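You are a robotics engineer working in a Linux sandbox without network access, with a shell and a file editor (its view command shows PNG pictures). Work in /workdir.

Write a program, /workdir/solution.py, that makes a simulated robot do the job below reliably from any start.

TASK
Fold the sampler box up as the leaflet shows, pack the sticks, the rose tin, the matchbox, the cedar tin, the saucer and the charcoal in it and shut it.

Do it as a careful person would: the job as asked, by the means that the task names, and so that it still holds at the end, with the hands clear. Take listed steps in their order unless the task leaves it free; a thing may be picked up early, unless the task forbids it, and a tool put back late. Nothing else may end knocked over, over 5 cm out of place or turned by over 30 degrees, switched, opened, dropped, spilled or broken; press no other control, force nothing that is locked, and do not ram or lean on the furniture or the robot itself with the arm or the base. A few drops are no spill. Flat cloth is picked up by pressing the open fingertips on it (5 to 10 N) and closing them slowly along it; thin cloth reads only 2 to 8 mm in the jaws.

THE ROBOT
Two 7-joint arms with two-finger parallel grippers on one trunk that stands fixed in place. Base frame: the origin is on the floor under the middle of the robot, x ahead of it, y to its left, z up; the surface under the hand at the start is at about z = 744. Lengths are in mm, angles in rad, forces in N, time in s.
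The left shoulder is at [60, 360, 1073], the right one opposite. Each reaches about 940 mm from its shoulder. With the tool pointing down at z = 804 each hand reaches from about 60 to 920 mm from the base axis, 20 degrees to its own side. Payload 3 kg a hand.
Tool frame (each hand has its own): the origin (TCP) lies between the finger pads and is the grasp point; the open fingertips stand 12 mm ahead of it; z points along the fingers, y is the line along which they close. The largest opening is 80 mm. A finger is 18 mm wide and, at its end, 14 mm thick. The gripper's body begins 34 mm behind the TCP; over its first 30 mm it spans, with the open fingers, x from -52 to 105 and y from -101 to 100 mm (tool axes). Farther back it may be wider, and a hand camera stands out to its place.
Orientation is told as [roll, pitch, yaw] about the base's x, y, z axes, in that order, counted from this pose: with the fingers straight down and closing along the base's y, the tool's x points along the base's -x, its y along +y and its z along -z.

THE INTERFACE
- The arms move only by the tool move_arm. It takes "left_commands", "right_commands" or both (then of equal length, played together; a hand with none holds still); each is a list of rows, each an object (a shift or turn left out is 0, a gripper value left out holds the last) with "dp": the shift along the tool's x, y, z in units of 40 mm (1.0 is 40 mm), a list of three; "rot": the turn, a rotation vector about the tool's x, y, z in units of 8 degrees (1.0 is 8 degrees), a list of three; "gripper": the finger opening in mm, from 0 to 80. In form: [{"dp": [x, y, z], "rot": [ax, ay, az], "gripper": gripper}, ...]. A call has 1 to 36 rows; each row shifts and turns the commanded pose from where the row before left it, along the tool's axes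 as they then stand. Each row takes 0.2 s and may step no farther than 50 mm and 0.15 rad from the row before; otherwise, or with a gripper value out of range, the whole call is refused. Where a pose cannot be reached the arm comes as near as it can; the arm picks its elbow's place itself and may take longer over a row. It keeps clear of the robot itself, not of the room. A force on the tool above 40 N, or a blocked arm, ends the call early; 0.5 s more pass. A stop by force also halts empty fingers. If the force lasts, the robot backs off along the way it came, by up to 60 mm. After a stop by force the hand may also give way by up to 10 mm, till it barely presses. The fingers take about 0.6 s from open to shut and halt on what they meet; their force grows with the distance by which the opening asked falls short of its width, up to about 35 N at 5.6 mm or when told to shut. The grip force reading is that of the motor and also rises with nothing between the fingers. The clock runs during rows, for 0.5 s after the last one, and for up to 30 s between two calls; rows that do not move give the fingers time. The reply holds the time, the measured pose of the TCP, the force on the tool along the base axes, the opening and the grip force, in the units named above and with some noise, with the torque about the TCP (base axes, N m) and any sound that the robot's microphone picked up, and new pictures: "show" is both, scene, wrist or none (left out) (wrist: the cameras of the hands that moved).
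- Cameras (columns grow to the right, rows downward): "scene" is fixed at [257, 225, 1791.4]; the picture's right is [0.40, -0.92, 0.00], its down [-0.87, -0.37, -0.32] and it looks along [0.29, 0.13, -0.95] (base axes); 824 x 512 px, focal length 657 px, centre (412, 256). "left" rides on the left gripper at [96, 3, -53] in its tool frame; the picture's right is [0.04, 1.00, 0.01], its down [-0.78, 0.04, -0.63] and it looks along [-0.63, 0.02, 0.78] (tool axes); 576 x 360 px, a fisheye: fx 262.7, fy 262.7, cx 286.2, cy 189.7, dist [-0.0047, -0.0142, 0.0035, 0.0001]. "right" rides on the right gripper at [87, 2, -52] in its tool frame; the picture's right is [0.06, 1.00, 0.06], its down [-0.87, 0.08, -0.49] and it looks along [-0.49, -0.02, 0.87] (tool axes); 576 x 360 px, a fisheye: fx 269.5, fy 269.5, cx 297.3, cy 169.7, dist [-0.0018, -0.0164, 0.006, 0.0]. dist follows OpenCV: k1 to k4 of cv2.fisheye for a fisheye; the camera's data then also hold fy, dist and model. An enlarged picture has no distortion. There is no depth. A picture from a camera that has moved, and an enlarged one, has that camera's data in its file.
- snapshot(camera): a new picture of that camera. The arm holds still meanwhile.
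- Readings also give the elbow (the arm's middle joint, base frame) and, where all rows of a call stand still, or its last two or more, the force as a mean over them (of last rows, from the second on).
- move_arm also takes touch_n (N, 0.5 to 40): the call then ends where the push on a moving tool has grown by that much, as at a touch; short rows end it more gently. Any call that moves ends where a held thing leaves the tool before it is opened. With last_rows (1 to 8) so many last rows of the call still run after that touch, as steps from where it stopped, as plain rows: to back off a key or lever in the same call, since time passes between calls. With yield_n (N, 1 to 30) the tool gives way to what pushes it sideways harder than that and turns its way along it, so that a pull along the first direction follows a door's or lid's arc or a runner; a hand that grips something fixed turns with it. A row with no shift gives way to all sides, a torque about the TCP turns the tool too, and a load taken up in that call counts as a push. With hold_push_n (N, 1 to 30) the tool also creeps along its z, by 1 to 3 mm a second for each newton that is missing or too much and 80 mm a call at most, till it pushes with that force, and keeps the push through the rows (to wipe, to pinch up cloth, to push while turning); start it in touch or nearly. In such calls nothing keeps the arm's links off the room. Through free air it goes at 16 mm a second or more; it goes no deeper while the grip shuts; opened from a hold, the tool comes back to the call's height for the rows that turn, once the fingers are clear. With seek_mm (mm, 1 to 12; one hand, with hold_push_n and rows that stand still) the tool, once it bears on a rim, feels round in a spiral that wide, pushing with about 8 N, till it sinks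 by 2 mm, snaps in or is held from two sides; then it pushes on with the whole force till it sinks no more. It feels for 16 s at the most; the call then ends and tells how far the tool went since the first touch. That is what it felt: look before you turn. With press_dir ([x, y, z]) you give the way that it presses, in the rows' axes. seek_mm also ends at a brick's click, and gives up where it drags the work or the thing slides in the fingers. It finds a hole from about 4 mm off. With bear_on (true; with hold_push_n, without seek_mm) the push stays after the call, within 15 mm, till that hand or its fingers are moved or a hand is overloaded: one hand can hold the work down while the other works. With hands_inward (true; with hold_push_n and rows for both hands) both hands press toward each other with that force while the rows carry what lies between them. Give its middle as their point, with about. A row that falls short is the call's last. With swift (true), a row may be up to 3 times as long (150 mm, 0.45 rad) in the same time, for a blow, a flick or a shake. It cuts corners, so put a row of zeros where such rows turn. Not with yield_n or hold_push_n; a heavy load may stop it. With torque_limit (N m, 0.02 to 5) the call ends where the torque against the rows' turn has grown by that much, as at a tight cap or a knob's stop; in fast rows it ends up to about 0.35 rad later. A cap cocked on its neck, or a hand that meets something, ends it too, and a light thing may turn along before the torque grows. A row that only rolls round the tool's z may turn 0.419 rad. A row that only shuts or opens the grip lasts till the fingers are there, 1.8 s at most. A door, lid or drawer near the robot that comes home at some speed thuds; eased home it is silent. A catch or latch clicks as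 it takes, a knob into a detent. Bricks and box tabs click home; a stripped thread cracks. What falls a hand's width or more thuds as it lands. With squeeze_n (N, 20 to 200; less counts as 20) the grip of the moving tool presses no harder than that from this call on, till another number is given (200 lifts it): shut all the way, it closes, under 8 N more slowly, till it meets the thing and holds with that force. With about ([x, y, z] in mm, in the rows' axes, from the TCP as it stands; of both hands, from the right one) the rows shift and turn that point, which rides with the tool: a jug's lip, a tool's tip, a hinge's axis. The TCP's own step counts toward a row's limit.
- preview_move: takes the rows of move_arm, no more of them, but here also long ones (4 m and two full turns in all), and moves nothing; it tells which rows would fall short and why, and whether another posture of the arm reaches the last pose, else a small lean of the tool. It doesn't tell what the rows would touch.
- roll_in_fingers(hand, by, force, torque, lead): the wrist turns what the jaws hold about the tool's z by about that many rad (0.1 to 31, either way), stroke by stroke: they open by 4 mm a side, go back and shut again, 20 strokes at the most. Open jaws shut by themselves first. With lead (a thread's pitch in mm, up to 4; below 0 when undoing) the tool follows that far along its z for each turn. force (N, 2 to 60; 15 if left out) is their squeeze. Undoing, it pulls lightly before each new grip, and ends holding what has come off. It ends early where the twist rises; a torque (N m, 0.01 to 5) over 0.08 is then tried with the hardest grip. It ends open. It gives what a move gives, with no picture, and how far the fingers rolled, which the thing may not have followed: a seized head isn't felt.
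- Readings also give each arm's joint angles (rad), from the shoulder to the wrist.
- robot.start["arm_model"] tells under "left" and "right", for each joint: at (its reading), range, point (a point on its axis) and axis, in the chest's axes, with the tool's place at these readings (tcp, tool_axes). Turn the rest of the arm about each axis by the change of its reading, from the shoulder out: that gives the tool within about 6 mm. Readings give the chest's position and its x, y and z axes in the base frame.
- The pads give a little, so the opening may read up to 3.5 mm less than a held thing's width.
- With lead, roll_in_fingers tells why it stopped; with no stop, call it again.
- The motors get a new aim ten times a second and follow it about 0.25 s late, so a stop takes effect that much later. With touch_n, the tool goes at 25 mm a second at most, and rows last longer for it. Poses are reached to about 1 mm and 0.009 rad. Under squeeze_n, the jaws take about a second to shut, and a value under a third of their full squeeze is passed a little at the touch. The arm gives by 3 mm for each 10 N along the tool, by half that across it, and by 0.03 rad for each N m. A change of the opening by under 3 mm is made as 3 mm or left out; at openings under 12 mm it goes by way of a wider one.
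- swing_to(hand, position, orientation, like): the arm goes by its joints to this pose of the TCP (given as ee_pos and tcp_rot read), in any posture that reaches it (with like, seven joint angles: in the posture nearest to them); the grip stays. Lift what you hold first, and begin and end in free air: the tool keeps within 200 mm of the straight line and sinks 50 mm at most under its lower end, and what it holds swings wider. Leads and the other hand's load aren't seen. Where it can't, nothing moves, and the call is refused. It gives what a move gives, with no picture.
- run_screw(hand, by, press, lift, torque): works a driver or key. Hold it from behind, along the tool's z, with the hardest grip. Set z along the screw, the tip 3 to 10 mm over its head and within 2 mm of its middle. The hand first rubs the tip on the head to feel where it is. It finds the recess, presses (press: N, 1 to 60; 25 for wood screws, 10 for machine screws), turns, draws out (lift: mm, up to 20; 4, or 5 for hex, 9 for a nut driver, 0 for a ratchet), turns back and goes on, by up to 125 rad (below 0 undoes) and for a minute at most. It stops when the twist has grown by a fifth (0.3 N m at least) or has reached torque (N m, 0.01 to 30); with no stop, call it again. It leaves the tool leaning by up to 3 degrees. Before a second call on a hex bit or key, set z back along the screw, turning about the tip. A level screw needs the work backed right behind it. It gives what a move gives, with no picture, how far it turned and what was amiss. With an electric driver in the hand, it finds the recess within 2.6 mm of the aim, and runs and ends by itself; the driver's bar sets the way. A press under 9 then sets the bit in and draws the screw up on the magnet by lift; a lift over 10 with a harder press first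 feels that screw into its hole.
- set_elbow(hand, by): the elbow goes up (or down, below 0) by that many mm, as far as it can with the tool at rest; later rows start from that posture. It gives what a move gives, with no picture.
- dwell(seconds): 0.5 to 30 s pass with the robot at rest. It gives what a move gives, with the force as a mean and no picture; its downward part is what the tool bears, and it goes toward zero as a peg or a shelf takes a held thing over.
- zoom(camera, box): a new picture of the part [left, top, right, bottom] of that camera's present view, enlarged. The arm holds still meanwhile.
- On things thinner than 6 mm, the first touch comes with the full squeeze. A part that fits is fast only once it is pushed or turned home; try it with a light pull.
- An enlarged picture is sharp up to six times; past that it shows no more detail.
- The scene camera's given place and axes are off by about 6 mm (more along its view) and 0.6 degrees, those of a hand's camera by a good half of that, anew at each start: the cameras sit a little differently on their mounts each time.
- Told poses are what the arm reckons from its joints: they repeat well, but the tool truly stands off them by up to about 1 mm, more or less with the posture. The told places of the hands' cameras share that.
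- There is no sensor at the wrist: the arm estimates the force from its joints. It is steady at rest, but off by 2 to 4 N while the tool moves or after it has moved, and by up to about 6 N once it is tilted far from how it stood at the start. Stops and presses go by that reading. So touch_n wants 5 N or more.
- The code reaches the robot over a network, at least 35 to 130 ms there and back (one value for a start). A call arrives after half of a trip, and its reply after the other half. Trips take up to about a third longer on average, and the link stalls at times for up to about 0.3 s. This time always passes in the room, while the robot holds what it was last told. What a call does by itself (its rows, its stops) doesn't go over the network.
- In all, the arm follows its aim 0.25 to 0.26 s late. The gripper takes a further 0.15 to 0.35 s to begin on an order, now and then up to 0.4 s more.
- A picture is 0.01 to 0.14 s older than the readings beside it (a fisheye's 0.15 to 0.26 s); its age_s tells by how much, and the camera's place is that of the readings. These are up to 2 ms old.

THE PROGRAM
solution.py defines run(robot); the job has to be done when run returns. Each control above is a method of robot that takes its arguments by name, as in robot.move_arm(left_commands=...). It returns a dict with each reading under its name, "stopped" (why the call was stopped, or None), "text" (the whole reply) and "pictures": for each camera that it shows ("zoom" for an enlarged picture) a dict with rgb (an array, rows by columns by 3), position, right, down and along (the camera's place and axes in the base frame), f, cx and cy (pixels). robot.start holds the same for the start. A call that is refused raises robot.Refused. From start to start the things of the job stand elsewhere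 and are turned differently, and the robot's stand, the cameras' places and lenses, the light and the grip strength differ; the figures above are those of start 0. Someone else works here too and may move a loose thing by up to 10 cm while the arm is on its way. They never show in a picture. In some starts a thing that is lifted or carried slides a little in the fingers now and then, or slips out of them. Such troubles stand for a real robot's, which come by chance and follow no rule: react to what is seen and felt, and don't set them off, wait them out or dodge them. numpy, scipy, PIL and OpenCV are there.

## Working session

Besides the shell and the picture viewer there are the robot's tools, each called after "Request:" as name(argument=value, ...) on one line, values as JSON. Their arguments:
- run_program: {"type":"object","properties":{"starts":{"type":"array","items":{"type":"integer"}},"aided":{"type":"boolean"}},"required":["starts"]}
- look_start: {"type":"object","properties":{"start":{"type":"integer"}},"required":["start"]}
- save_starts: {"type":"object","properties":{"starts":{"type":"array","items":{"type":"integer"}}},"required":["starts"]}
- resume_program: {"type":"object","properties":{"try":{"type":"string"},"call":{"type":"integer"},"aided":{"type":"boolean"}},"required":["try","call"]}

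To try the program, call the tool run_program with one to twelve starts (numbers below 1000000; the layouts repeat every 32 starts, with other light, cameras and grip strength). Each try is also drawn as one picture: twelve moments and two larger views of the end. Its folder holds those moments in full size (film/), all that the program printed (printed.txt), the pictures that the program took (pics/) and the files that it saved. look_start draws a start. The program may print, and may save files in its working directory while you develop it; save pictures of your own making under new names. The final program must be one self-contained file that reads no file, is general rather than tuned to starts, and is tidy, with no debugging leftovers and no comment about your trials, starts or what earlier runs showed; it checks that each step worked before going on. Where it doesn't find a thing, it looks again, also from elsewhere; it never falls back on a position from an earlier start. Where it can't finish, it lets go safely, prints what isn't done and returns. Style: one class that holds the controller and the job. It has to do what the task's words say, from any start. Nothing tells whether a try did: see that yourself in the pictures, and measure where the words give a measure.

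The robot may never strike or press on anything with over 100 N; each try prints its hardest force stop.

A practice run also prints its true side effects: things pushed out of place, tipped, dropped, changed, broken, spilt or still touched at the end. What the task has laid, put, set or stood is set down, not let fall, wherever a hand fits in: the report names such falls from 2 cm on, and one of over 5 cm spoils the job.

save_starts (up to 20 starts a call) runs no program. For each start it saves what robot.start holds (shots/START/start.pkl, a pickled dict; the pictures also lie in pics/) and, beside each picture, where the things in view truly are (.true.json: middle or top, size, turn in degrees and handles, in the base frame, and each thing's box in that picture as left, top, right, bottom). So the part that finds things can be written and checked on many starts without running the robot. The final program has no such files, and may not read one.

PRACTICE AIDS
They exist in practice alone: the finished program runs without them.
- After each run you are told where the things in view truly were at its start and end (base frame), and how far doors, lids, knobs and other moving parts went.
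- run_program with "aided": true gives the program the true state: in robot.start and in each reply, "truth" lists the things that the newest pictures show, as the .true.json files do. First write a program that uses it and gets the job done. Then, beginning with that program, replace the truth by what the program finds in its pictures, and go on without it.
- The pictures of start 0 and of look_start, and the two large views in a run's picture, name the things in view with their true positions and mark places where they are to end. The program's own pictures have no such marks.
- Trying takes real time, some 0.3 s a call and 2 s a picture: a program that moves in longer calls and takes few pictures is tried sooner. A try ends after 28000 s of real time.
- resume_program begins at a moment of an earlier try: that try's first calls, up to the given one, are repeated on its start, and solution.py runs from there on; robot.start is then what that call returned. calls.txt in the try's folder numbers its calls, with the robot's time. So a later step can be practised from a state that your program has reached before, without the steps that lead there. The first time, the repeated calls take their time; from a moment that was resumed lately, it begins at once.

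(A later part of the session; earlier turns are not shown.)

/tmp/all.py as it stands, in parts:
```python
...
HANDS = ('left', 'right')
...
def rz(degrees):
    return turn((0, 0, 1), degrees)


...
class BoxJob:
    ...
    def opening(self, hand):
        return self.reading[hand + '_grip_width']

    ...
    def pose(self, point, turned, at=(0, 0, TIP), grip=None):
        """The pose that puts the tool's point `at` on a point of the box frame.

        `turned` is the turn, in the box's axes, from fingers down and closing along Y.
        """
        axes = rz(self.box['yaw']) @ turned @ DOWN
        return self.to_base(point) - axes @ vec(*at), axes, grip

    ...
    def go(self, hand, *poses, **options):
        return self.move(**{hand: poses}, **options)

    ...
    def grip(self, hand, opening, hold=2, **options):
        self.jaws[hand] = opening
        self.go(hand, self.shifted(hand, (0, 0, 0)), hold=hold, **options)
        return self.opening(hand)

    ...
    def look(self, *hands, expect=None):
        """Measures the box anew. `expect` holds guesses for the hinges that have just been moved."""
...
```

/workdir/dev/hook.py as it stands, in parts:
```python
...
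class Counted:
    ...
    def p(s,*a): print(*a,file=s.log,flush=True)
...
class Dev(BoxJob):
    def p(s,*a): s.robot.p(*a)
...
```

```bash
cd /workdir && M=1 T=12 dev/lg 2 | head -15; M=1 FROM='== raise_far' dev/lg 1
```

```text
#### runs/064_start14
    m #62 raise_far_side:10 l[84 56 13] F[21 5 3] w80.1 r[-95 -21 39] F[-10 -13 31] w3.9 c74
    m #63 raise_far_side:12 l[47 49 39] F[0 -1 -0] w78.4 r[-98 -18 36] F[-5 -1 20] w2.5 c91
  L #65 raise_far_side:13 0.48 mv[1 1 0] err[0.4 -0.8 -0.3] y-0.4 NS=70 FS=76(6)
    m #66 raise_far_side:14 l[19 49 38] F[-0 -0 -0] w78.4 r[-99 -18 36] F[-5 -1 20] w2.5 c78
  L #68 raise_far_side:15 0.38 mv[-1 -0 0] err[1.0 -0.7 -0.3] y-0.6 NS=71 FS=132(6)
    m #69 raise_far_side:16 l[89 62 29] F[0 -2 -0] w78.4 r[-98 -18 36] F[-5 -1 20] w2.5 c104
    m #70 raise_far_side:17 l[88 62 30] F[0 -1 -2] w0.0 r[-98 -17 36] F[-5 -1 20] w2.5 c105
    m #71 raise_far_side:18 r[-98 -18 36] F[1 -1 0] w30.5 c105
!! FAIL Setback('the right hand fell short') [('raise_far_side', 862), ('grip', 650), ('go', 642), ('move', 1085), ('move', 634)]
  ! q left [-0.499, 1.23, 1.051, 1.676, -1.011, 0.922, -0.651]
  ! q right [-0.321, 0.89, 1.007, 2.213, -1.695, 0.806, 0.269]
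  L #74 fail  err[1.0 -0.7 -0.3] y-0.6 NS=71(67) FS=132(6)
#### runs/064_start3
    m #116 lock_front_wal:11 r[1 -83 7] F[-0 -0 1] w30.8 c247
#### runs/064_start3
== raise_far_side MARK 56 91s
    m #57 raise_far_side:6 l[72 201 128] F[-1 -1 -0] w69.8 c214
    m #58 travel l[105 50 129] F[-1 -1 2] w69.8 [2.5 -1.0 -1.9 2.1 -0.8 1.1 -0.6] [325 466 1233]
    m #59 raise_far_side:7 r[-98 -24 48] F[-0 -0 -1] w2.7 c174
    m #60 raise_far_side:8 l[105 49 27] F[-1 0 3] w80.0 c129
    m #61 raise_far_side:9 l[92 50 16] F[5 -0 4] w80.0 c117
    m #62 raise_far_side:10 l[81 52 12] F[13 3 5] w80.0 r[-98 -21 29] F[-12 -5 2] w3.1 c112
    m #63 raise_far_side:12 l[48 50 40] F[5 -1 1] w80.0 r[-98 -20 28] F[-4 -1 -2] w2.7 c112
  L #65 raise_far_side:13 0.73 mv[-2 2 1] err[-0.9 -0.2 0.7] y0.2 NS=70 FS=82
    m #66 raise_far_side:14 l[24 48 38] F[4 -2 3] w80.0 c100
  L #68 raise_far_side:15 0.80 mv[-0 0 0] err[-0.6 -0.5 -0.3] y0.1 NS=71 FS=129
    m #69 raise_far_side:16 l[89 62 29] F[-0 -1 3] w80.0 c127
    m #70 raise_far_side:17 l[90 63 29] F[3 1 2] w2.7 c129
    m #71 raise_far_side:18 r[-94 -21 28] F[1 -0 -1] w30.0 c127
    m #72 raise_far_side:19 r[-60 -130 109] F[-0 1 -1] w30.0 c185
    m #73 raise_far_side:21 l[87 62 29] F[-2 -1 6] w2.7 c186
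  L #75 raise_far_side:22 0.56 mv[-0 -4 -0] err[-0.1 -0.8 -0.3] y0.3 NS=61? FS=89
== fold_front_ears MARK 76 141s
    m #77 travel r[-136 -122 80] F[2 0 -0] w30.0 [-0.4 0.3 1.0 2.8 -1.7 0.0 0.8] [210 -354 1363]
    m #78 sweep_ear:11 r[-136 -122 65] F[-0 1 0] w0.0 c226
    m #79 sweep_ear:12 r[-136 -122 28] F[2 1 0] w0.0 c237
    m #80 sweep_ear:13 r[-76 -135 80] F[2 1 -2] w0.0 c219
    m #81 travel r[116 -123 80] F[-0 1 -1] w0.0 [-0.7 0.6 1.0 2.4 -0.9 0.3 -0.4] [277 -448 1300]
    m #82 sweep_ear:11 r[116 -123 65] F[0 0 -1] w0.0 c233
    m #83 sweep_ear:12 r[116 -123 20] F[0 0 -0] w0.0 c236
    m #84 sweep_ear:13 r[45 -120 80] F[1 0 -2] w0.0 c207
  L #86 fold_front_ear:4 0.82 mv[0 0 0] err[0.4 -0.8 -0.3] y-0.0 NS=67? NFE=59 FS=89 FFE=78(80)
== roll_front_wall MARK 87 179s
    m #88 travel r[20 -209 79] F[2 1 -2] w0.0 [-1.0 0.4 1.1 2.8 -0.9 0.1 -0.5] [207 -452 1350]
    m #89 roll_front_wal:17 l[91 64 32] F[-0 -1 3] w2.7 r[20 -208 67] F[-0 1 -0] w10.1 c290
    m #90 roll_front_wal:18 r[20 -209 12] F[1 1 -0] w10.1 c307
    m #91 roll_front_wal:19 r[20 -196 3] F[-1 -7 -0] w9.8 c299
    m #92 roll_front_wal:20 l[91 66 29] F[2 8 5] w2.7 r[20 -192 10] F[-1 -8 0] w9.8 c285
    m #93 roll_front_wal:21 r[20 -99 82] F[1 -2 0] w10.1 c171
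    m #94 roll_front_wal:23 l[87 63 29] F[2 2 6] w2.7 c181
  L #96 roll_front_wal:24 0.76 mv[0 -1 -0] err[0.5 -1.0 -0.3] y0.3 FW=75 WT=21(26) IW=14(7) NS=67? NFE=86(82) FS=89 FFE=89
    m #97 roll_front_wal:25 l[87 65 29] F[2 1 7] w2.7 r[20 -71 70] F[1 -5 3] w10.1 c158
    m #98 roll_front_wal:27 r[-82 -67 51] F[2 -2 4] w80.0 c152
    m #99 roll_front_wal:28 r[-49 -67 51] F[-5 -3 2] w80.0 c144
    m #100 roll_front_wal:29 r[-46 -61 38] F[-1 4 9] w79.6 c121
    m #101 roll_front_wal:30 r[0 -108 36] F[0 3 4] w80.0 c139
  L #103 roll_front_wal:31 0.65 mv[2 -4 2] err[0.5 -1.6 -0.3] y-0.3 FW=89 WT=93(97) IW=39(33) NS=89? NFE=86(90) FS=90 FFE=89
    m #104 roll_front_wal:32 l[87 65 29] F[1 -0 0] w30.0 c138
    m #105 roll_front_wal:33 r[1 -79 22] F[1 -3 8] w24.6 c126
    m #106 roll_front_wal:34 l[20 170 120] F[-1 -0 1] w30.0 c236
== lock_front_wall MARK 107 245s
    m #109 lock_front_wal:5 r[0 -80 19] F[-0 -0 3] w24.2 c237
    m #109 lock_front_wal:5 r[0 -80 19] F[-0 -0 3] w24.2 c237
    m #110 lock_front_wal:6 r[1 -80 19] F[0 -1 2] w19.5 c240
    m #111 lock_front_wal:7 r[-0 -80 18] F[1 -0 0] w30.0 c238
  L #113 lock_front_wal:8 0.67 mv[3 -5 -0] err[-0.2 0.0 -0.3] y-0.1 FW=88 WT=84(86) IW=67(64) NS=89 NFE=86(90) FS=89 FFE=89
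    m #114 lock_front_wal:9 r[1 -83 7] F[-1 0 2] w30.4 c248
    m #115 lock_front_wal:10 r[1 -83 7] F[-0 0 1] w21.8 c248
    m #116 lock_front_wal:11 r[1 -83 7] F[-0 -0 1] w30.8 c247
    m #117 lock_front_wal:12 r[-0 -84 60] F[1 -1 -1] w16.8 c243
    m #118 lock_front_wal:13 r[1 -83 46] F[0 -1 -0] w16.4 c243
    m #119 lock_front_wal:14 r[0 -83 100] F[-0 0 0] w30.0 c227
  L #121 lock_front_wal:15 0.17 mv[17 -6 4] err[-13.8 -1.3 -0.3] y-2.9 FW=88(50) WT=87(52) IW=87(48) NS=89(75) NFE=86(75) FS=85? FFE=89(82)
== fold_back_ears MARK 122 275s
    m #123 travel r[-0 -83 96] F[0 -1 -0] w30.0 [-0.7 0.6 1.2 2.5 -1.0 0.7 -1.7] [267 -427 1317]
    m #124 fold_back_ears:2 r[1 -82 60] F[0 -1 5] w30.4 c248
!! FAIL Setback('stopped in row 5 (right hand): the force on the tool passed its limit at 66 N (the readings are from after the stop); the commanded pose is now the measured one') [('fold_back_ears', 944), ('go', 642), ('move', 10
  ! q left [1.904, -0.866, -1.724, 2.604, -1.126, 0.723, -0.588]
  ! q right [-0.527, 0.653, 1.049, 2.456, -1.115, 0.648, -1.642]
  L #127 fail  err[-13.8 -0.3 -0.3] y-2.9 FW=88(48) WT=87(55) IW=87(45) NS=89(75) NFE=86(74) FS=85(69) FFE=89(80)
```

```bash
cd /workdir && sed -n '/== raise_near/,$p' runs/064_start14/log.txt | cut -c1-200 | head -32; ls runs/064_start3; cat dev/j2.py dev/j3.py
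```

```text
== raise_near_side MARK 36 54s
    m #37 raise_near_sid:10 l[88 321 129] F[0 0 -0] w0.0 c361
    m #38 travel l[45 68 128] F[1 -1 -1] w0.0 [-0.7 1.2 1.3 1.9 -1.1 1.0 -0.6] [338 496 1176]
    m #39 raise_near_sid:11 l[45 68 12] F[0 -0 1] w70.0 c196
    m #40 raise_near_sid:12 r[95 -166 130] F[1 -1 -0] w0.0 c196
    m #41 travel r[-114 -90 129] F[2 -2 -0] w0.0 [-0.7 0.7 1.3 2.4 -1.5 0.8 0.0] [272 -443 1307]
    m #42 raise_near_sid:13 r[-114 -20 20] F[1 -1 0] w60.2 c107
    m #43 raise_near_sid:14 l[45 68 5] F[-4 6 22] w70.0 r[-114 -20 1] F[1 -1 1] w60.2 c110
    m #44 raise_near_sid:15 l[49 68 5] F[3 1 18] w70.0 r[-70 -19 40] F[-5 -2 1] w61.0 c84
  L #46 raise_near_sid:16 0.93 mv[4 -1 1] err[-0.8 0.2 -0.3] y0.1 NS=64
    m #47 raise_near_sid:17 l[45 67 5] F[4 -0 18] w70.0 r[-37 -19 40] F[-4 -2 4] w60.8 c76
  L #49 raise_near_sid:18 0.96 mv[1 -1 1] err[-0.9 0.1 -0.3] y-0.4 NS=128
    m #50 raise_near_sid:19 l[44 68 5] F[4 -1 18] w70.0 r[-97 -20 27] F[1 -2 2] w60.2 c101
    m #51 raise_near_sid:20 l[44 68 5] F[3 -0 19] w70.0 r[-97 -19 27] F[1 -1 2] w2.8 c101
    m #52 raise_near_sid:21 l[59 199 110] F[2 -1 -1] w70.0 c217
    m #53 raise_near_sid:23 r[-96 -20 28] F[1 -0 2] w2.8 c221
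  L #55 raise_near_sid:24 0.76 mv[-1 0 -0] err[-0.1 -0.1 0.7] y-0.3 NS=71
== raise_far_side MARK 56 92s
    m #57 raise_far_side:6 l[83 201 128] F[0 -0 -1] w70.0 c223
    m #58 travel l[104 50 129] F[2 0 -0] w70.0 [-0.4 1.2 1.2 1.4 -0.8 1.3 -0.7] [372 406 1160]
    m #59 raise_far_side:7 r[-98 -23 49] F[0 -1 1] w2.8 c188
    m #60 raise_far_side:8 l[105 50 27] F[0 -1 0] w78.4 c117
    m #61 raise_far_side:9 l[94 52 15] F[9 0 1] w80.1 r[-101 -24 48] F[-7 -3 1] w2.8 c106
    m #62 raise_far_side:10 l[84 56 13] F[21 5 3] w80.1 r[-95 -21 39] F[-10 -13 31] w3.9 c74
    m #63 raise_far_side:12 l[47 49 39] F[0 -1 -0] w78.4 r[-98 -18 36] F[-5 -1 20] w2.5 c91
  L #65 raise_far_side:13 0.48 mv[1 1 0] err[0.4 -0.8 -0.3] y-0.4 NS=70 FS=76(6)
    m #66 raise_far_side:14 l[19 49 38] F[-0 -0 -0] w78.4 r[-99 -18 36] F[-5 -1 20] w2.5 c78
  L #68 raise_far_side:15 0.38 mv[-1 -0 0] err[1.0 -0.7 -0.3] y-0.6 NS=71 FS=132(6)
    m #69 raise_far_side:16 l[89 62 29] F[0 -2 -0] w78.4 r[-98 -18 36] F[-5 -1 20] w2.5 c104
    m #70 raise_far_side:17 l[88 62 30] F[0 -1 -2] w0.0 r[-98 -17 36] F[-5 -1 20] w2.5 c105
    m #71 raise_far_side:18 r[-98 -18 36] F[1 -1 0] w30.5 c105
!! FAIL Setback('the right hand fell short') [('raise_far_side', 862), ('grip', 650), ('go', 642), ('move', 1085), ('move', 634)]
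calls.txt
film
film.png
fit023.jpg
fit035.jpg
fit046.jpg
fit049.jpg
fit055.jpg
fit065.jpg
fit068.jpg
fit075.jpg
fit086.jpg
fit096.jpg
fit103.jpg
fit113.jpg
fit121.jpg
fit127.jpg
log.txt
look023.pkl
look035.pkl
look046.pkl
look049.pkl
look055.pkl
look065.pkl
look068.pkl
look075.pkl
look086.pkl
look096.pkl
look103.pkl
look113.pkl
look121.pkl
look127.pkl
pics
printed.txt
solution.py
states.pkl
def main(d,robot):
    look(d); front_ears(d); d.mark('ears')
    P=lambda x,y,z,l=0,w=80,yaw=0:d.pose((x,y,z),rz(yaw)@ry(-l)@rz(90),(-9,-w/2,12))
    at=(-9,-40,12)
    Q=lambda y,z,l=15:d.pose((20,y,z),rx(l)@rz(90),(-9,0,12))
    d.path(left=[WL(d,83,pitch=-4.5)],right=[Q(-200,70)],grip={'right':10})
    d.go('right',Q(-200,15),step=15); d.go('right',Q(-200,6),Q(-185,6),step=4); d.rep('touch')
    d.path(left=[WL(d,83,dz=-2)],right=[Q(-180,12)],step=4); d.rep('bent')
    d.go('right',Q(-176,25),Q(-168,40),step=10); d.rep('lift'); d.snap('right')
    d.go('right',Q(-157,50),Q(-135,64),Q(-110,76),Q(-90,84),step=10); d.rep('lift'); d.snap('right')
    d.go('left',WL(d,90,dz=-2)); d.snap('right')
    d.go('right',Q(-75,82),Q(-60,72),step=10); d.rep('roll'); d.snap('right')
    d.go('right',P(-46,-58,70,0),P(-46,-58,68,12),P(-46,-58,65,24),grip=80,step=10); d.rep('up',at=at); d.snap('right')
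    d.go('right',P(-10,-58,65,22),step=8); d.rep('side',at=at); d.snap('right')
    d.go('right',P(-7,-50,54,12),step=5); d.rep('down',at=at); d.snap('right')
    d.go('right',P(-7,-52,44,4),P(-7,-54,35,0),step=4); d.rep('down2',at=at); d.snap('right'); d.mark('down')
    T=lambda a,l:d.pose((0,-62,35),rz(a-90)@ry(l)@rz(90),(0,-47,12))
    d.go('right',T(90,15),*[T(a,15) for a in (105,120,135,150,165)],T(180,0)); d.rep('turned',at=(0,-40,12)); d.snap('right'); d.mark('turned')
    F=lambda y,z,w:d.pose((0,y,z),rz(180),(0,-w/2,12))
    d.go('left',WL(d,90,dz=-3),grip=30,hold=2)
    for w in (65,50,35,24):
        d.go('right',F(-66,35,w),grip=w,step=3); d.rep('closing',at=(0,-w/2,12))
    d.snap('right')
    d.go('right',F(-66,20,24),step=3); d.rep('fork',at=(0,-12,12)); d.snap('right')
    d.mark('forked')
    d.go('right',F(-68,20,24),grip=0,hold=3); d.rep('squeeze'); d.snap('right')
    d.go('right',F(-68,20,24),grip=40,hold=3); d.snap('right')
def main(d,robot):
    d.snap('right'); d.frame_fit()
    F=lambda y,z:d.pose((0,y,z),rz(180))
    d.go('left',WL(d,90,dz=60),WL(d,90,dz=100,Y=200))
    r=d.go('right',F(-80,18),grip=0,hold=8); d.rep('squeeze'); d.snap('right'); d.p(r['text'][-900:]); d.p([k for k in r])
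    d.go('right',F(-80,18),grip=30,hold=3); d.snap('right'); d.frame_fit()
    d.go('right',F(-82,7),step=3)
    r=d.go('right',F(-82,7),grip=0,hold=8); d.rep('squeeze'); d.snap('right')
    d.go('right',F(-82,7),grip=30,hold=3); d.snap('right'); d.frame_fit(); d.mark('squeezed')
    d.go('right',F(-83,70)); d.go('right',F(-83,60),grip=0,hold=2)
    d.go('right',F(-83,46),step=2,hold=2); d.rep('press'); d.snap('right')
    d.go('right',F(-83,70)); d.snap('right'); d.mark('pressed'); look(d)
```

```bash
cd /workdir && python3 -c "
import cv2,numpy as np
ims=[cv2.imread('runs/064_start3/fit%03d.jpg'%n) for n in (96,103,113)]
cv2.imwrite('out/a.png',np.vstack(ims))"
```

```text
(no output)
```

View /workdir/out/a.png

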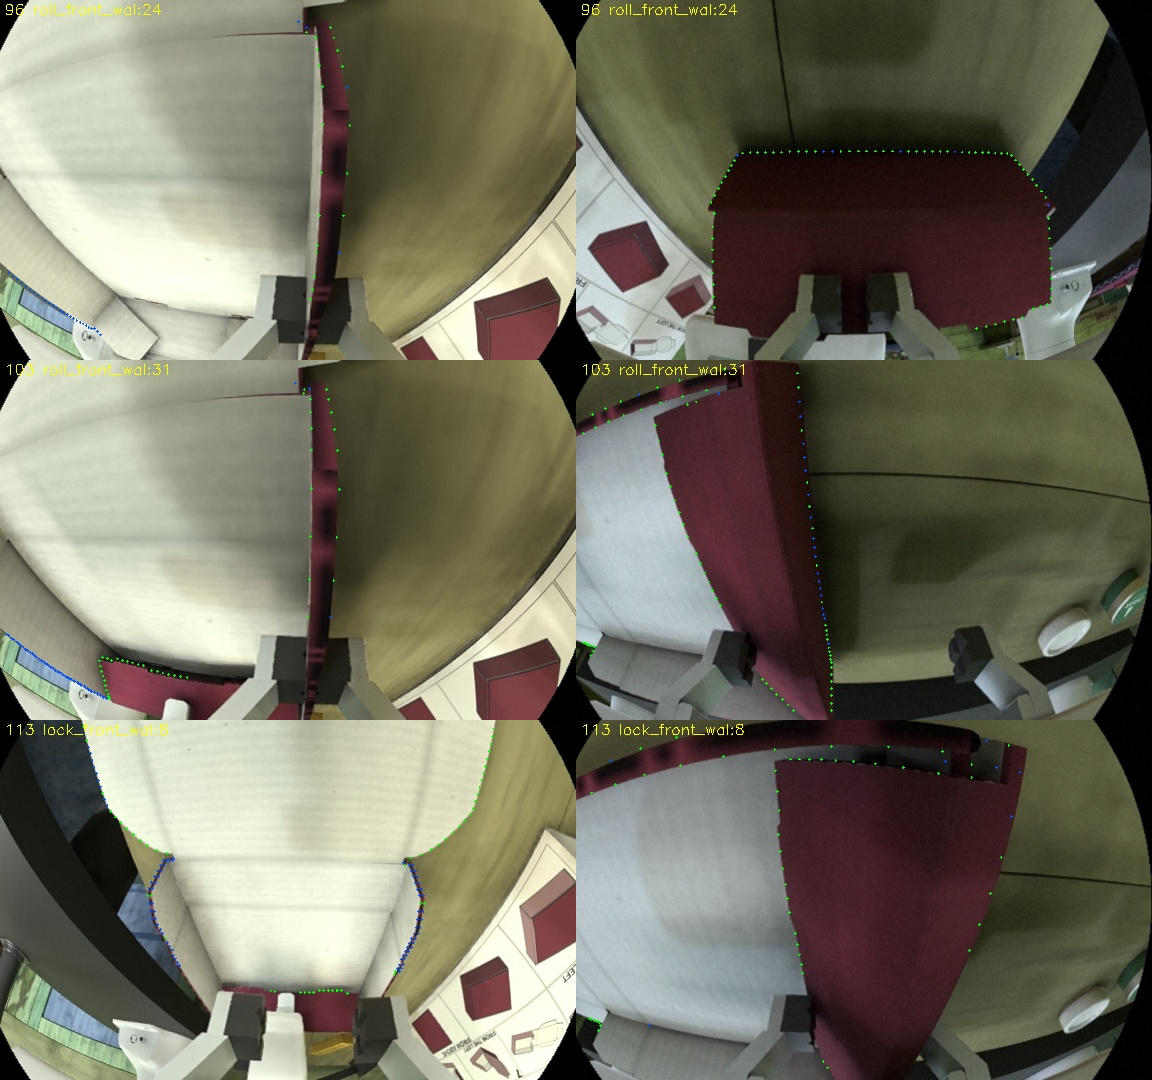

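```bash
cd /workdir && sed -n 105,122p runs/064_start3/calls.txt | cut -c1-300; for r in 042 043; do echo == $r; ls runs/${r}_start19; grep -n -E "squeeze|press|fork" runs/${r}_start19/*.txt | cut -c1-250 | head; done; grep -n "def path" -A32 dev/lib.py
```

```text
105 168.3 s move_arm
106 170.2 s move_arm
107 171.3 s dwell
108 172.5 s move_arm
109 173.3 s move_arm
110 175.4 s move_arm
111 177.3 s move_arm
112 177.3 s snapshot
113 177.4 s snapshot
114 179.4 s move_arm
115 182.1 s move_arm
116 183.5 s move_arm
117 185.8 s move_arm
118 188.2 s move_arm
119 189.3 s move_arm
120 189.4 s snapshot
121 189.5 s snapshot
122 191.0 s dwell
== 042
calls.txt
film
film.png
log.txt
pics
printed.txt
solution.py
states.pkl
runs/042_start19/log.txt:30:fork l:[74.5 61.0 27.4] e[0.0 -1.5 0.6] F[0.6 0.4 -1.9] w29.9 r:[1.2 -66.8 21.4] e[1.1 -0.9 1.4] F[2.1 0.2 6.6] w24.8
runs/042_start19/log.txt:32:MARK forked 77
runs/042_start19/log.txt:33:squeeze l:[86.5 61.0 27.4] e[0.0 -1.5 0.6] F[0.7 0.3 -1.8] w29.9 r:[0.9 -79.7 21.5] e[0.9 0.0 1.5] F[1.3 -0.2 4.3] w17.3
== 043
calls.txt
film
film.png
log.txt
pics
printed.txt
solution.py
states.pkl
runs/043_start19/log.txt:2:squeeze l:[86.6 196.1 130.3] e[0.1 -1.4 0.5] F[0.4 -0.7 -1.8] w29.9 r:[1.2 -80.3 18.9] e[1.1 -0.3 0.9] F[2.1 1.3 4.7] w9.4
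runs/043_start19/log.txt:28:squeeze l:[81.8 193.4 130.3] e[0.0 -1.4 0.5] F[0.3 -0.9 -1.8] w29.9 r:[0.5 -82.0 8.0] e[0.5 -0.0 1.0] F[-1.2 2.8 6.3] w9.0
runs/043_start19/log.txt:31:MARK squeezed 89
runs/043_start19/log.txt:33:press l:[80.9 192.3 130.8] e[-0.1 -1.3 1.0] F[-0.6 -1.1 -1.6] w29.9 r:[0.2 -82.1 52.1] e[0.2 0.8 6.1] F[-4.0 0.6 19.4] w0.0
runs/043_start19/log.txt:36:MARK pressed 96
82:    def path(s, left=None, right=None, step=40, turn=0.14, grip=None, hold=0, **kw):
83-        """left/right: lists of poses, of equal length"""
84-        ways = {h: w for h, w in (('left', left), ('right', right)) if w is not None}
85-        seq = {h: [] for h in ways}
86-        cur = {h: s.cmd[h] for h in ways}
87-        for i in range(len(next(iter(ways.values())))):
88-            n = 1
89-            for h, w in ways.items():
90-                n = max(n, math.ceil(np.linalg.norm(w[i][0] - cur[h][0]) / step), math.ceil(Rot.from_matrix(cur[h][1].T @ w[i][1]).magnitude() / turn))
91-            for h, w in ways.items():
92-                rv = Rot.from_matrix(cur[h][1].T @ w[i][1]).as_rotvec()
93-                for k in range(1, n + 1):
94-                    seq[h].append((cur[h][0] + (w[i][0] - cur[h][0]) * k / n, cur[h][1] @ Rot.from_rotvec(rv * k / n).as_matrix())+((w[i][2] if len(cur[h])<3 else cur[h][2]+(w[i][2]-cur[h][2])*k/n,) if len(w[i])>2 else ()))
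95-                cur[h] = w[i]
96-        for h in ways: seq[h] += [seq[h][-1]] * hold
97-        N = len(next(iter(seq.values())))
98-        for a in range(0, N, 36):
99-            args = {}
100-            for h in ways:
101-                rows = []; p, R = s.cmd[h]
102-                for q, Q, *gg in seq[h][a:a + 36]:
103-                    row = {'dp': (R.T @ (q - p) / 40).tolist(), 'rot': (Rot.from_matrix(R.T @ Q).as_rotvec() / math.radians(8)).tolist()}
104-                    g = grip.get(h) if isinstance(grip, dict) else grip
105-                    if gg: g=float(gg[0])
106-                    if g is not None: row['gripper'] = g
107-                    rows.append(row); p, R = q, Q
108-                args[h + '_commands'] = rows; s.cmd[h] = (p, R)
109-            r = s.robot.move_arm(**args, **kw); s.take(r)
110-            extra=[l for l in r['text'].split('\n') if not l.startswith(('time','left_','right_','chest','left joints','right joints','stops so far','stopped in'))]
111-            if extra: s.p('   note:',extra)
112-            for h in ways:
113-                if h+' hand out of reach' in r['text']: s.cmd[h]=s.meas(h)
114-            if r['stopped']:
```

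```bash
cd /workdir && cat > dev/x.py <<'EOF'
def _l(self):
    def astride(z, grip=None, y=-80): return self.pose((0, y, z), rz(180), grip=grip)
    ff=lambda t:self.p(t,self.opening('right'),self.reading['right_finger_force'],self.reading['time'])
    self.go('right', astride(18), stride=3); ff('at')
    self.grip('right',0,hold=0); ff('shut')
    self.grip('right',0,hold=0); ff('shut')
    self.grip('right',0,hold=10); ff('shut')
    for w in (16,12,8,4,0):
        self.grip('right',w,hold=1); ff('w%d'%w)
    self.look('right',expect={'inner wall':90})
    self.grip('right',30); ff('open')
    self.look('right',expect={'inner wall':90})
    self.go('right',*[astride(18,w) for w in range(27,2,-3)],hold=2); ff('steps')
    self.look('right',expect={'inner wall':90})
_l.__name__='lock_front_wall'; Dev.lock_front_wall=_l
EOF
X=dev/x.py STOP=fold_back_ears dev/build 064_start3 107
```

```text
(no output)
```

Request:
resume_program(try="064_start3", call=107, aided=true)

```text
start 3: the program ran to its end; ended at 196 s after 16 calls; force stops 0; side effects: sampler front is still touched; sampler inner is still touched; picture: runs/065_start3/film.png
truly, at the start (base frame, mm): sampler box middle [411.0, 17.0, 733.0], turned -2.0 degrees; sticks middle [441.0, -325.0, 741.0], turned -124.0 degrees; sampler box inside top [411.0, 19.0, 734.0], turned -2.0 degrees; rose tin middle [621.0, -443.0, 742.0], turned -10.0 degrees; matchbox middle [635.0, -351.0, 739.0], turned 47.0 degrees; cedar tin middle [318.0, -318.0, 742.0], turned 91.0 degrees; saucer middle [295.0, -252.0, 740.0], turned 175.0 degrees; charcoal middle [549.0, -322.0, 741.0], turned -64.0 degrees; box leaflet middle [688.0, -54.0, 864.0], turned -98.0 degrees; sampler box right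 front ear middle [518.0, -100.0, 733.0], turned to -0.0 degrees (shut 90.0, open 0.0); sampler box front wall middle [407.0, -94.0, 733.0], turned to -0.0 degrees (shut 90.0, open 0.0); sampler box right side middle [522.0, 13.0, 733.0], turned to 0.0 degrees (shut 90.0, open 0.0); sampler box wall top middle [406.0, -122.0, 733.0], turned to -0.0 degrees (shut 90.0, open 0.0); sampler box inner wall middle [405.0, -150.0, 733.0], turned to -0.0 degrees (shut 90.0, open 0.0); sampler box left front ear middle [296.0, -91.0, 733.0], turned to -0.0 degrees (shut 90.0, open 0.0); sampler box right back ear middle [526.0, 123.0, 733.0], turned to 0.0 degrees (shut 90.0, open 0.0)
truly, at the end (base frame, mm): sampler box middle [405.0, 9.0, 733.0], turned -7.0 degrees; sticks middle [441.0, -325.0, 741.0], turned -124.0 degrees; sampler box inside top [405.0, 11.0, 735.0], turned -7.0 degrees; rose tin middle [621.0, -443.0, 742.0], turned -10.0 degrees; matchbox middle [635.0, -351.0, 739.0], turned 47.0 degrees; cedar tin middle [318.0, -318.0, 742.0], turned 91.0 degrees; saucer middle [295.0, -252.0, 740.0], turned 175.0 degrees; charcoal middle [549.0, -322.0, 741.0], turned -64.0 degrees; sampler box inner wall middle [396.0, -71.0, 760.0], turned to 107.6 degrees (shut 90.0, open 0.0); sampler box front wall middle [395.0, -77.0, 758.0], turned to 89.9 degrees (shut 90.0, open 0.0); sampler box wall top middle [395.0, -74.0, 783.0], turned to 72.6 degrees (shut 90.0, open 0.0); sampler box left front ear middle [338.0, -67.0, 758.0], turned to 89.6 degrees (shut 90.0, open 0.0); sampler box right front ear middle [453.0, -80.0, 758.0], turned to 89.6 degrees (shut 90.0, open 0.0); sampler box left side middle [318.0, 19.0, 758.0], turned to 88.4 degrees (shut 90.0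, open 0.0); sampler box right side middle [492.0, -1.0, 758.0], turned to 88.4 degrees (shut 90.0, open 0.0); sampler box lid middle [430.0, 225.0, 733.0], turned to 0.1 degrees (shut 90.0, open 0.0)
truly, parts that move: sampler box right front ear turns from 90 (shut) to 0 (open) degrees: -0 at the start, -0 to 93.9 on the way, 89.6 at the end; sampler box front wall turns from 90 (shut) to 0 (open) degrees: -0 at the start, -0 to 90.8 on the way, 89.9 at the end; sampler box right side turns from 90 (shut) to 0 (open) degrees: 0 at the start, 0 to 129.3 on the way, 88.4 at the end; sampler box wall top turns from 90 (shut) to 0 (open) degrees: -0 at the start, -0.1 to 98.4 on the way, 72.6 at the end; sampler box inner wall turns from 90 (shut) to 0 (open) degrees: -0 at the start, -0 to 107.6 on the way, 107.6 at the end; sampler box left front ear turns from 90 (shut) to 0 (open) degrees: -0 at the start, -0 to 109.6 on the way, 89.6 at the end; sampler box right back ear turns from 90 (shut) to 0 (open) degrees: 0 at the start, 0 to 1.3 on the way, 0.5 at the end; sampler box left lid wing turns from 90 (shut) to 0 (open) degrees: 0 at the start, 0 to 0 on the way, 0 at the end
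```

```bash
cd /workdir && M=1 dev/lg 1
```

```text
#### runs/065_start3
== lock_front_wall MARK 107 0s
    m #109 _l:3 r[0 -80 19] F[-0 2 2] w23.8 c237
    m #109 _l:3 r[0 -80 19] F[-0 2 2] w23.8 c237
at 23.8 1.6 173.3
    m #110 _l:4 r[0 -79 19] F[1 -1 1] w19.9 c240
shut 19.9 25.7 174.9
    m #111 _l:5 r[1 -79 19] F[1 -1 2] w19.9 c240
shut 19.9 25.4 175.7
    m #112 _l:6 r[0 -80 19] F[0 -1 2] w19.1 c239
shut 19.1 23.4 178.4
    m #113 _l:8 r[0 -80 19] F[0 -1 2] w19.1 c237
w16 19.1 15.0 179.4
    m #114 _l:8 r[0 -80 19] F[0 0 2] w16.8 c239
w12 16.8 27.1 180.7
    m #115 _l:8 r[0 -80 19] F[0 -0 2] w16.8 c239
w8 16.8 26.8 181.7
    m #116 _l:8 r[0 -80 19] F[0 -0 2] w16.8 c239
w4 16.8 26.3 182.6
    m #117 _l:8 r[0 -80 19] F[0 -0 2] w16.4 c239
w0 16.4 25.1 183.6
  L #118 _l:9 0.89 mv[3 0 0] err[0.2 -0.6 -0.3] y-0.5 FW=89 WT=93(77) IW=75(89) NS=89 NFE=86(90) FS=89 FFE=89(91)
    m #119 _l:10 r[-3 -80 19] F[1 -0 -0] w30.0 c236
open 30.0 0.9 185.9
  L #120 _l:11 0.90 mv[-0 -6 -0] err[0.1 -0.0 -0.3] y-0.2 FW=88 WT=92(76) IW=59(74) NS=89 NFE=86(89) FS=88 FFE=89
    m #121 _l:12 r[0 -80 18] F[0 -2 3] w9.4 c243
steps 9.4 14.7 195.0
  L #122 _l:13 0.89 mv[2 3 0] err[0.8 -0.1 -0.3] y-0.3 FW=89 WT=92(73) IW=90(108) NS=89 NFE=86(90) FS=88 FFE=89
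== fold_back_ears MARK 123 40s
```

```bash
cd /workdir && cat > dev/x.py <<'EOF'
def _l(self):
    def astride(z, grip=None, y=-80): return self.pose((0, y, z), rz(180), grip=grip)
    ff=lambda t:self.p(t,self.opening('right'),self.reading['right_finger_force'],self.reading['time'])
    self.go('right', astride(18), stride=3); ff('at')
    for k in range(6):
        w=self.grip('right',0,hold=2); ff('shut')
        self.look('right',expect={'inner wall':90})
        if w<10.5: break
        self.grip('right',30); ff('open')
    self.grip('right',30)
    self.look(*HANDS,expect={'inner wall':107,'wall top':73})
    self.go('right',astride(70,y=-83),astride(60,0,y=-83),hold=2)
    self.look(*HANDS)
    self.go('right',astride(46,y=-83),stride=2,hold=2)
    self.go('right',astride(100,30,y=-83),hold=1)
    self.look(*HANDS,expect={'inner wall':90,'wall top':90})
_l.__name__='lock_front_wall'; Dev.lock_front_wall=_l
EOF
X=dev/x.py dev/build 064_start3 107
```

```text
(no output)
```

Request:
resume_program(try="064_start3", call=107, aided=true)

```text
start 3: the program ran to its end; ended at 199 s after 29 calls; force stops 1, the hardest at 56 N; side effects: sampler inner is still touched; picture: runs/066_start3/film.png
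truly, at the start (base frame, mm): sampler box middle [411.0, 17.0, 733.0], turned -2.0 degrees; sticks middle [441.0, -325.0, 741.0], turned -124.0 degrees; sampler box inside top [411.0, 19.0, 734.0], turned -2.0 degrees; rose tin middle [621.0, -443.0, 742.0], turned -10.0 degrees; matchbox middle [635.0, -351.0, 739.0], turned 47.0 degrees; cedar tin middle [318.0, -318.0, 742.0], turned 91.0 degrees; saucer middle [295.0, -252.0, 740.0], turned 175.0 degrees; charcoal middle [549.0, -322.0, 741.0], turned -64.0 degrees; box leaflet middle [688.0, -54.0, 864.0], turned -98.0 degrees; sampler box right front ear middle [518.0, -100.0, 733.0], turned to -0.0 degrees (shut 90.0, open 0.0); sampler box front wall middle [407.0, -94.0, 733.0], turned to -0.0 degrees (shut 90.0, open 0.0); sampler box right side middle [522.0, 13.0, 733.0], turned to 0.0 degrees (shut 90.0, open 0.0); sampler box wall top middle [406.0, -122.0, 733.0], turned to -0.0 degrees (shut 90.0, open 0.0); sampler box inner wall middle [405.0, -150.0, 733.0], turned to -0.0 degrees (shut 90.0, open 0.0); sampler box left front ear middle [296.0, -91.0, 733.0], turned to -0.0 degrees (shut 90.0, open 0.0); sampler box right back ear middle [526.0, 123.0, 733.0], turned to 0.0 degrees (shut 90.0, open 0.0)
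truly, at the end (base frame, mm): sampler box middle [406.0, -6.0, 733.0], turned -7.0 degrees; sticks middle [441.0, -325.0, 741.0], turned -124.0 degrees; sampler box inside top [406.0, -5.0, 735.0], turned -7.0 degrees; rose tin middle [621.0, -443.0, 742.0], turned -10.0 degrees; cedar tin middle [318.0, -318.0, 742.0], turned 91.0 degrees; saucer middle [295.0, -252.0, 740.0], turned 175.0 degrees; charcoal middle [549.0, -322.0, 741.0], turned -64.0 degrees; sampler box inner wall middle [395.0, -104.0, 788.0], turned to 43.5 degrees (shut 90.0, open 0.0); sampler box wall top middle [392.0, -125.0, 772.0], turned to 58.1 degrees (shut 90.0, open 0.0); sampler box front wall middle [394.0, -109.0, 751.0], turned to 45.8 degrees (shut 90.0, open 0.0); sampler box right front ear middle [464.0, -102.0, 766.0], turned to 80.4 degrees (shut 90.0, open 0.0); sampler box left side middle [314.0, 5.0, 757.0], turned to 75.8 degrees (shut 90.0, open 0.0); sampler box right side middle [501.0, -17.0, 756.0], turned to 69.5 degrees (shut 90.0, open 0.0); sampler box lid middle [432.0, 210.0, 733.0], turned to 0.0 degrees (shut 90.0, open 0.0); sampler box back wall middle [419.0, 104.0, 733.0], turned to -0.0 degrees (shut 90.0, open 0.0); sampler box right back ear middle [513.0, 93.0, 756.0], turned to 0.5 degrees (shut 90.0, open 0.0)
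truly, parts that move: sampler box right front ear turns from 90 (shut) to 0 (open) degrees: -0 at the start, -0 to 91.2 on the way, 80.4 at the end; sampler box front wall turns from 90 (shut) to 0 (open) degrees: -0 at the start, -0 to 90.5 on the way, 45.8 at the end; sampler box right side turns from 90 (shut) to 0 (open) degrees: 0 at the start, 0 to 90 on the way, 69.5 at the end; sampler box wall top turns from 90 (shut) to 0 (open) degrees: -0 at the start, -0 to 97.4 on the way, 58.1 at the end; sampler box inner wall turns from 90 (shut) to 0 (open) degrees: -0 at the start, -0 to 109.6 on the way, 43.5 at the end; sampler box left front ear turns from 90 (shut) to 0 (open) degrees: -0 at the start, -0 to -0 on the way, -0 at the end; sampler box right back ear turns from 90 (shut) to 0 (open) degrees: 0 at the start, 0 to 0.5 on the way, 0.5 at the end; sampler box left side turns from 90 (shut) to 0 (open) degrees: 90 at the start, 75.8 to 90 on the way, 75.8 at the end
```

```bash
cd /workdir && M=1 dev/lg 1
```

```text
#### runs/066_start3
== lock_front_wall MARK 107 0s
    m #109 _l:3 r[0 -80 19] F[-0 2 2] w23.8 c237
    m #109 _l:3 r[0 -80 19] F[-0 2 2] w23.8 c237
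at 23.8 1.6 173.3
    m #110 _l:5 r[0 -79 19] F[1 -1 2] w19.9 c240
shut 19.9 25.8 174.8
  L #111 _l:6 0.61 mv[2 5 1] err[1.0 -6.1 -0.3] y-1.3 FW=89 WT=93(90) IW=90(70) NS=89 NFE=86? FS=89 FFE=89
    m #112 _l:8 r[-4 -85 18] F[1 -1 0] w30.4 c236
open 30.4 1.4 176.4
    m #113 _l:5 r[-4 -85 19] F[-1 -2 2] w16.8 c241
shut 16.8 24.5 178.3
  L #114 _l:6 0.90 mv[1 -5 -1] err[-0.8 -0.1 -0.3] y-0.3 FW=89 WT=93(79) IW=74(88) NS=89 NFE=86? FS=89 FFE=89(91)
    m #115 _l:8 r[-3 -80 18] F[-2 -0 -0] w30.0 c236
open 30.0 1.3 180.1
    m #116 _l:5 r[-3 -80 18] F[-1 -1 1] w13.7 c239
shut 13.7 23.8 182.0
  L #117 _l:6 0.95 mv[0 1 0] err[0.0 -0.1 -0.3] y-0.5 FW=90 WT=93(71) IW=79(100) NS=89 NFE=86? FS=89 FFE=89(91)
    m #118 _l:8 r[-4 -81 19] F[-1 -0 0] w29.6 c237
open 29.6 0.2 183.8
    m #119 _l:5 r[-3 -81 18] F[0 -2 -0] w9.4 c237
shut 9.4 29.3 185.3
  L #120 _l:6 0.89 mv[-0 2 -0] err[-0.3 1.3 -0.3] y-0.5 FW=90 WT=93(70) IW=91(110) NS=89 NFE=86? FS=89 FFE=89
    m #121 _l:9 r[-3 -83 18] F[0 -1 0] w30.4 c237
  L #123 _l:10 0.72 mv[-1 -7 -0] err[0.3 0.4 -0.3] y0.7 FW=89 WT=70 IW=82(80) NS=88 NFE=86? FS=88 FFE=89
    m #124 _l:11 r[0 -83 60] F[1 -0 -0] w12.9 c241
  L #126 _l:12 0.33 mv[1 -8 -0] err[1.6 3.9 28.7] y1.0 TILT7 FW=90 WT=73 IW=86(100) NS=88 NFE=86? FS=87 FFE=89
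    m #127 _l:13 r[1 -83 46] F[0 1 -1] w12.5 c250
    m #128 _l:14 r[0 -83 99] F[0 -1 -0] w30.4 c234
  L #130 _l:15 0.19 mv[5 -5 0] err[-0.0 -0.7 -0.3] y-0.2 FW=91(50) WT=81(50) IW=82(51) NS=87(76) NFE=86? FS=86(70) FFE=89(83) FBE=-3(0)
== fold_back_ears MARK 131 42s
    m #132 travel r[-0 -83 96] F[1 -0 1] w30.4 [-0.7 0.6 1.2 2.5 -1.0 0.7 -1.6] [258 -427 1324]
    m #133 fold_back_ears:2 r[1 -83 57] F[0 -1 6] w30.4 c251
!! FAIL Setback('stopped in row 5 (right hand): the force on the tool passed its limit at 56 N (the readings are from after the stop); the commanded pose is now the measured one') [('fold_back_ears', 944), ('go', 642), ('move', 10
  ! q left [1.904, -0.866, -1.724, 2.604, -1.126, 0.723, -0.588]
  ! q right [-0.541, 0.63, 1.054, 2.501, -1.115, 0.627, -1.567]
  L #136 fail  err[-0.3 1.3 -0.3] y-0.2 FW=91(46) WT=81(58) IW=82(44) NS=87(76) NFE=86? FS=86(70) FFE=89(80) FBE=-3(0)
```

```bash
cd /workdir && cat > dev/x.py <<'EOF'
def _l(self):
    def astride(z, grip=None, y=-81): return self.pose((0, y, z), rz(180), grip=grip)
    ff=lambda t:self.p(t,self.opening('right'),self.reading['right_finger_force'],self.reading['time'])
    self.go('right', astride(18), stride=3); ff('at')
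    for k in range(6):
        w=self.grip('right',0,hold=0); ff('shut')
        if w<10.5: break
        self.grip('right',w+7,hold=0); ff('open')
    self.grip('right',14,hold=0)
    self.go('right', astride(10), stride=3)
    self.grip('right',9,hold=0); ff('cage')
    self.look(*HANDS,expect={'inner wall':107,'wall top':73})
    for z in (7,4,1,-2,-5):
        self.go('right',astride(z,y=-83),stride=1,hold=1); ff('press')
        if 'click' in self.reading['text']: break
    self.look('right',expect={'inner wall':90,'wall top':90})
    self.grip('right',30)
    self.look('right')
    self.go('right',astride(100,30,y=-83),hold=1)
    self.look(*HANDS,expect={'inner wall':90,'wall top':90})
_l.__name__='lock_front_wall'; Dev.lock_front_wall=_l
EOF
X=dev/x.py dev/build 064_start3 107
```

```text
(no output)
```

Request:
resume_program(try="064_start3", call=107, aided=true)

```text
start 3: the program ran to its end; ended at 193 s after 21 calls; force stops 0; side effects: the hand isn't clear of sampler; picture: runs/067_start3/film.png
truly, at the start (base frame, mm): sampler box middle [411.0, 17.0, 733.0], turned -2.0 degrees; sticks middle [441.0, -325.0, 741.0], turned -124.0 degrees; sampler box inside top [411.0, 19.0, 734.0], turned -2.0 degrees; rose tin middle [621.0, -443.0, 742.0], turned -10.0 degrees; matchbox middle [635.0, -351.0, 739.0], turned 47.0 degrees; cedar tin middle [318.0, -318.0, 742.0], turned 91.0 degrees; saucer middle [295.0, -252.0, 740.0], turned 175.0 degrees; charcoal middle [549.0, -322.0, 741.0], turned -64.0 degrees; box leaflet middle [688.0, -54.0, 864.0], turned -98.0 degrees; sampler box right front ear middle [518.0, -100.0, 733.0], turned to -0.0 degrees (shut 90.0, open 0.0); sampler box front wall middle [407.0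, -94.0, 733.0], turned to -0.0 degrees (shut 90.0, open 0.0); sampler box right side middle [522.0, 13.0, 733.0], turned to 0.0 degrees (shut 90.0, open 0.0); sampler box wall top middle [406.0, -122.0, 733.0], turned to -0.0 degrees (shut 90.0, open 0.0); sampler box inner wall middle [405.0, -150.0, 733.0], turned to -0.0 degrees (shut 90.0, open 0.0); sampler box left front ear middle [296.0, -91.0, 733.0], turned to -0.0 degrees (shut 90.0, open 0.0); sampler box right back ear middle [526.0, 123.0, 733.0], turned to 0.0 degrees (shut 90.0, open 0.0)
truly, at the end (base frame, mm): sampler box middle [405.0, 14.0, 733.0], turned -7.0 degrees; sticks middle [441.0, -325.0, 741.0], turned -124.0 degrees; sampler box inside top [405.0, 16.0, 735.0], turned -7.0 degrees; rose tin middle [621.0, -443.0, 742.0], turned -10.0 degrees; cedar tin middle [318.0, -318.0, 742.0], turned 91.0 degrees; saucer middle [295.0, -252.0, 740.0], turned 175.0 degrees; charcoal middle [549.0, -322.0, 741.0], turned -64.0 degrees; sampler box front wall middle [395.0, -72.0, 758.0], turned to 89.9 degrees (shut 90.0, open 0.0); sampler box inner wall middle [396.0, -65.0, 759.0], turned to 99.1 degrees (shut 90.0, open 0.0); sampler box wall top middle [395.0, -68.0, 783.0], turned to 80.0 degrees (shut 90.0, open 0.0); sampler box right front ear middle [452.0, -75.0, 758.0], turned to 89.6 degrees (shut 90.0, open 0.0); sampler box left side middle [318.0, 25.0, 758.0], turned to 88.8 degrees (shut 90.0, open 0.0); sampler box right side middle [491.0, 4.0, 758.0], turned to 88.8 degrees (shut 90.0, open 0.0); sampler box right back ear middle [504.0, 114.0, 758.0], turned to 0.5 degrees (shut 90.0, open 0.0); sampler box lid middle [430.0, 230.0, 733.0], turned to 0.0 degrees (shut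 90.0, open 0.0); sampler box back wall middle [418.0, 125.0, 733.0], turned to -0.1 degrees (shut 90.0, open 0.0)
truly, parts that move: sampler box right front ear turns from 90 (shut) to 0 (open) degrees: -0 at the start, -0 to 91 on the way, 89.6 at the end; sampler box front wall turns from 90 (shut) to 0 (open) degrees: -0 at the start, -0 to 90.2 on the way, 89.9 at the end; sampler box right side turns from 90 (shut) to 0 (open) degrees: 0 at the start, 0 to 90 on the way, 88.8 at the end; sampler box wall top turns from 90 (shut) to 0 (open) degrees: -0 at the start, -0 to 97.4 on the way, 80 at the end; sampler box inner wall turns from 90 (shut) to 0 (open) degrees: -0 at the start, -0 to 108.4 on the way, 99.1 at the end; sampler box left front ear turns from 90 (shut) to 0 (open) degrees: -0 at the start, -0 to -0 on the way, -0 at the end; sampler box right back ear turns from 90 (shut) to 0 (open) degrees: 0 at the start, 0 to 0.5 on the way, 0.5 at the end; sampler box left side turns from 90 (shut) to 0 (open) degrees: 90 at the start, 88.1 to 90 on the way, 88.8 at the end
```

```bash
cd /workdir && M=1 CUT=180 dev/lg 1
```

```text
#### runs/067_start3
== lock_front_wall MARK 107 0s
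    m #109 _l:3 r[-0 -80 19] F[-0 2 3] w23.8 c238
    m #109 _l:3 r[-0 -80 19] F[-0 2 3] w23.8 c238
at 23.8 2.1 173.3
    m #110 _l:5 r[0 -81 19] F[1 -1 2] w19.5 c241
shut 19.5 26.2 174.4
    m #111 _l:7 r[0 -81 19] F[1 -1 1] w27.3 c237
open 27.3 2.6 175.9
    m #112 _l:5 r[1 -81 19] F[2 -1 2] w16.0 c241
shut 16.0 25.7 177.3
    m #113 _l:7 r[1 -81 18] F[-0 -1 -0] w23.8 c237
open 23.8 2.3 178.8
    m #114 _l:5 r[0 -81 18] F[0 -1 -0] w10.1 c240
shut 10.1 21.6 180.3
    m #115 _l:8 r[0 -81 18] F[-0 -1 -1] w14.8 c238
    m #116 _l:9 r[1 -81 12] F[-0 -3 5] w15.2 c239
    m #117 _l:10 r[1 -81 11] F[1 -1 6] w9.4 c239
cage 9.4 29.1 184.1
  L #119 _l:11 0.62 mv[3 3 -0] err[-0.1 0.1 -0.3] y-0.1 FW=89 WT=71(73) IW=108 NS=88 NFE=86? FS=88 FFE=89
    m #120 _l:13 r[-1 -83 11] F[-4 -2 12] w9.4 c239
press 9.4 29.3 186.4
    m #121 _l:13 r[-1 -83 11] F[-5 -5 22] w9.4 c239
press 9.4 28.6 187.7
    m #122 _l:13 r[-1 -83 11] F[-6 -5 28] w9.4 c239
press 9.4 29.7 189.1
  ! #123 ['heard: click, click']
    m #123 _l:13 r[-1 -83 9] F[-6 -7 34] w9.4 c239
press 9.4 28.6 190.4
  L #124 _l:15 0.53 mv[0 0 1] err[1.8 0.2 -0.3] y-0.9 FW=89 WT=92(80) IW=90(100) NS=88 NFE=86? FS=88 FFE=89
    m #125 _l:16 r[-2 -83 9] F[1 -0 0] w30.4 c239
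!! FAIL Setback('the right hand fell short') [('_l', 1150), ('grip', 650), ('go', 642), ('move', 1085), ('move', 634)]
  ! q left [1.904, -0.866, -1.724, 2.604, -1.126, 0.724, -0.588]
  ! q right [-0.372, 0.766, 0.894, 2.416, -1.299, 0.592, -1.422]
  L #128 fail  err[1.8 0.2 -0.3] y-0.9 FW=89 WT=92(80) IW=90(99) NS=88 NFE=86? FS=88 FFE=89
```

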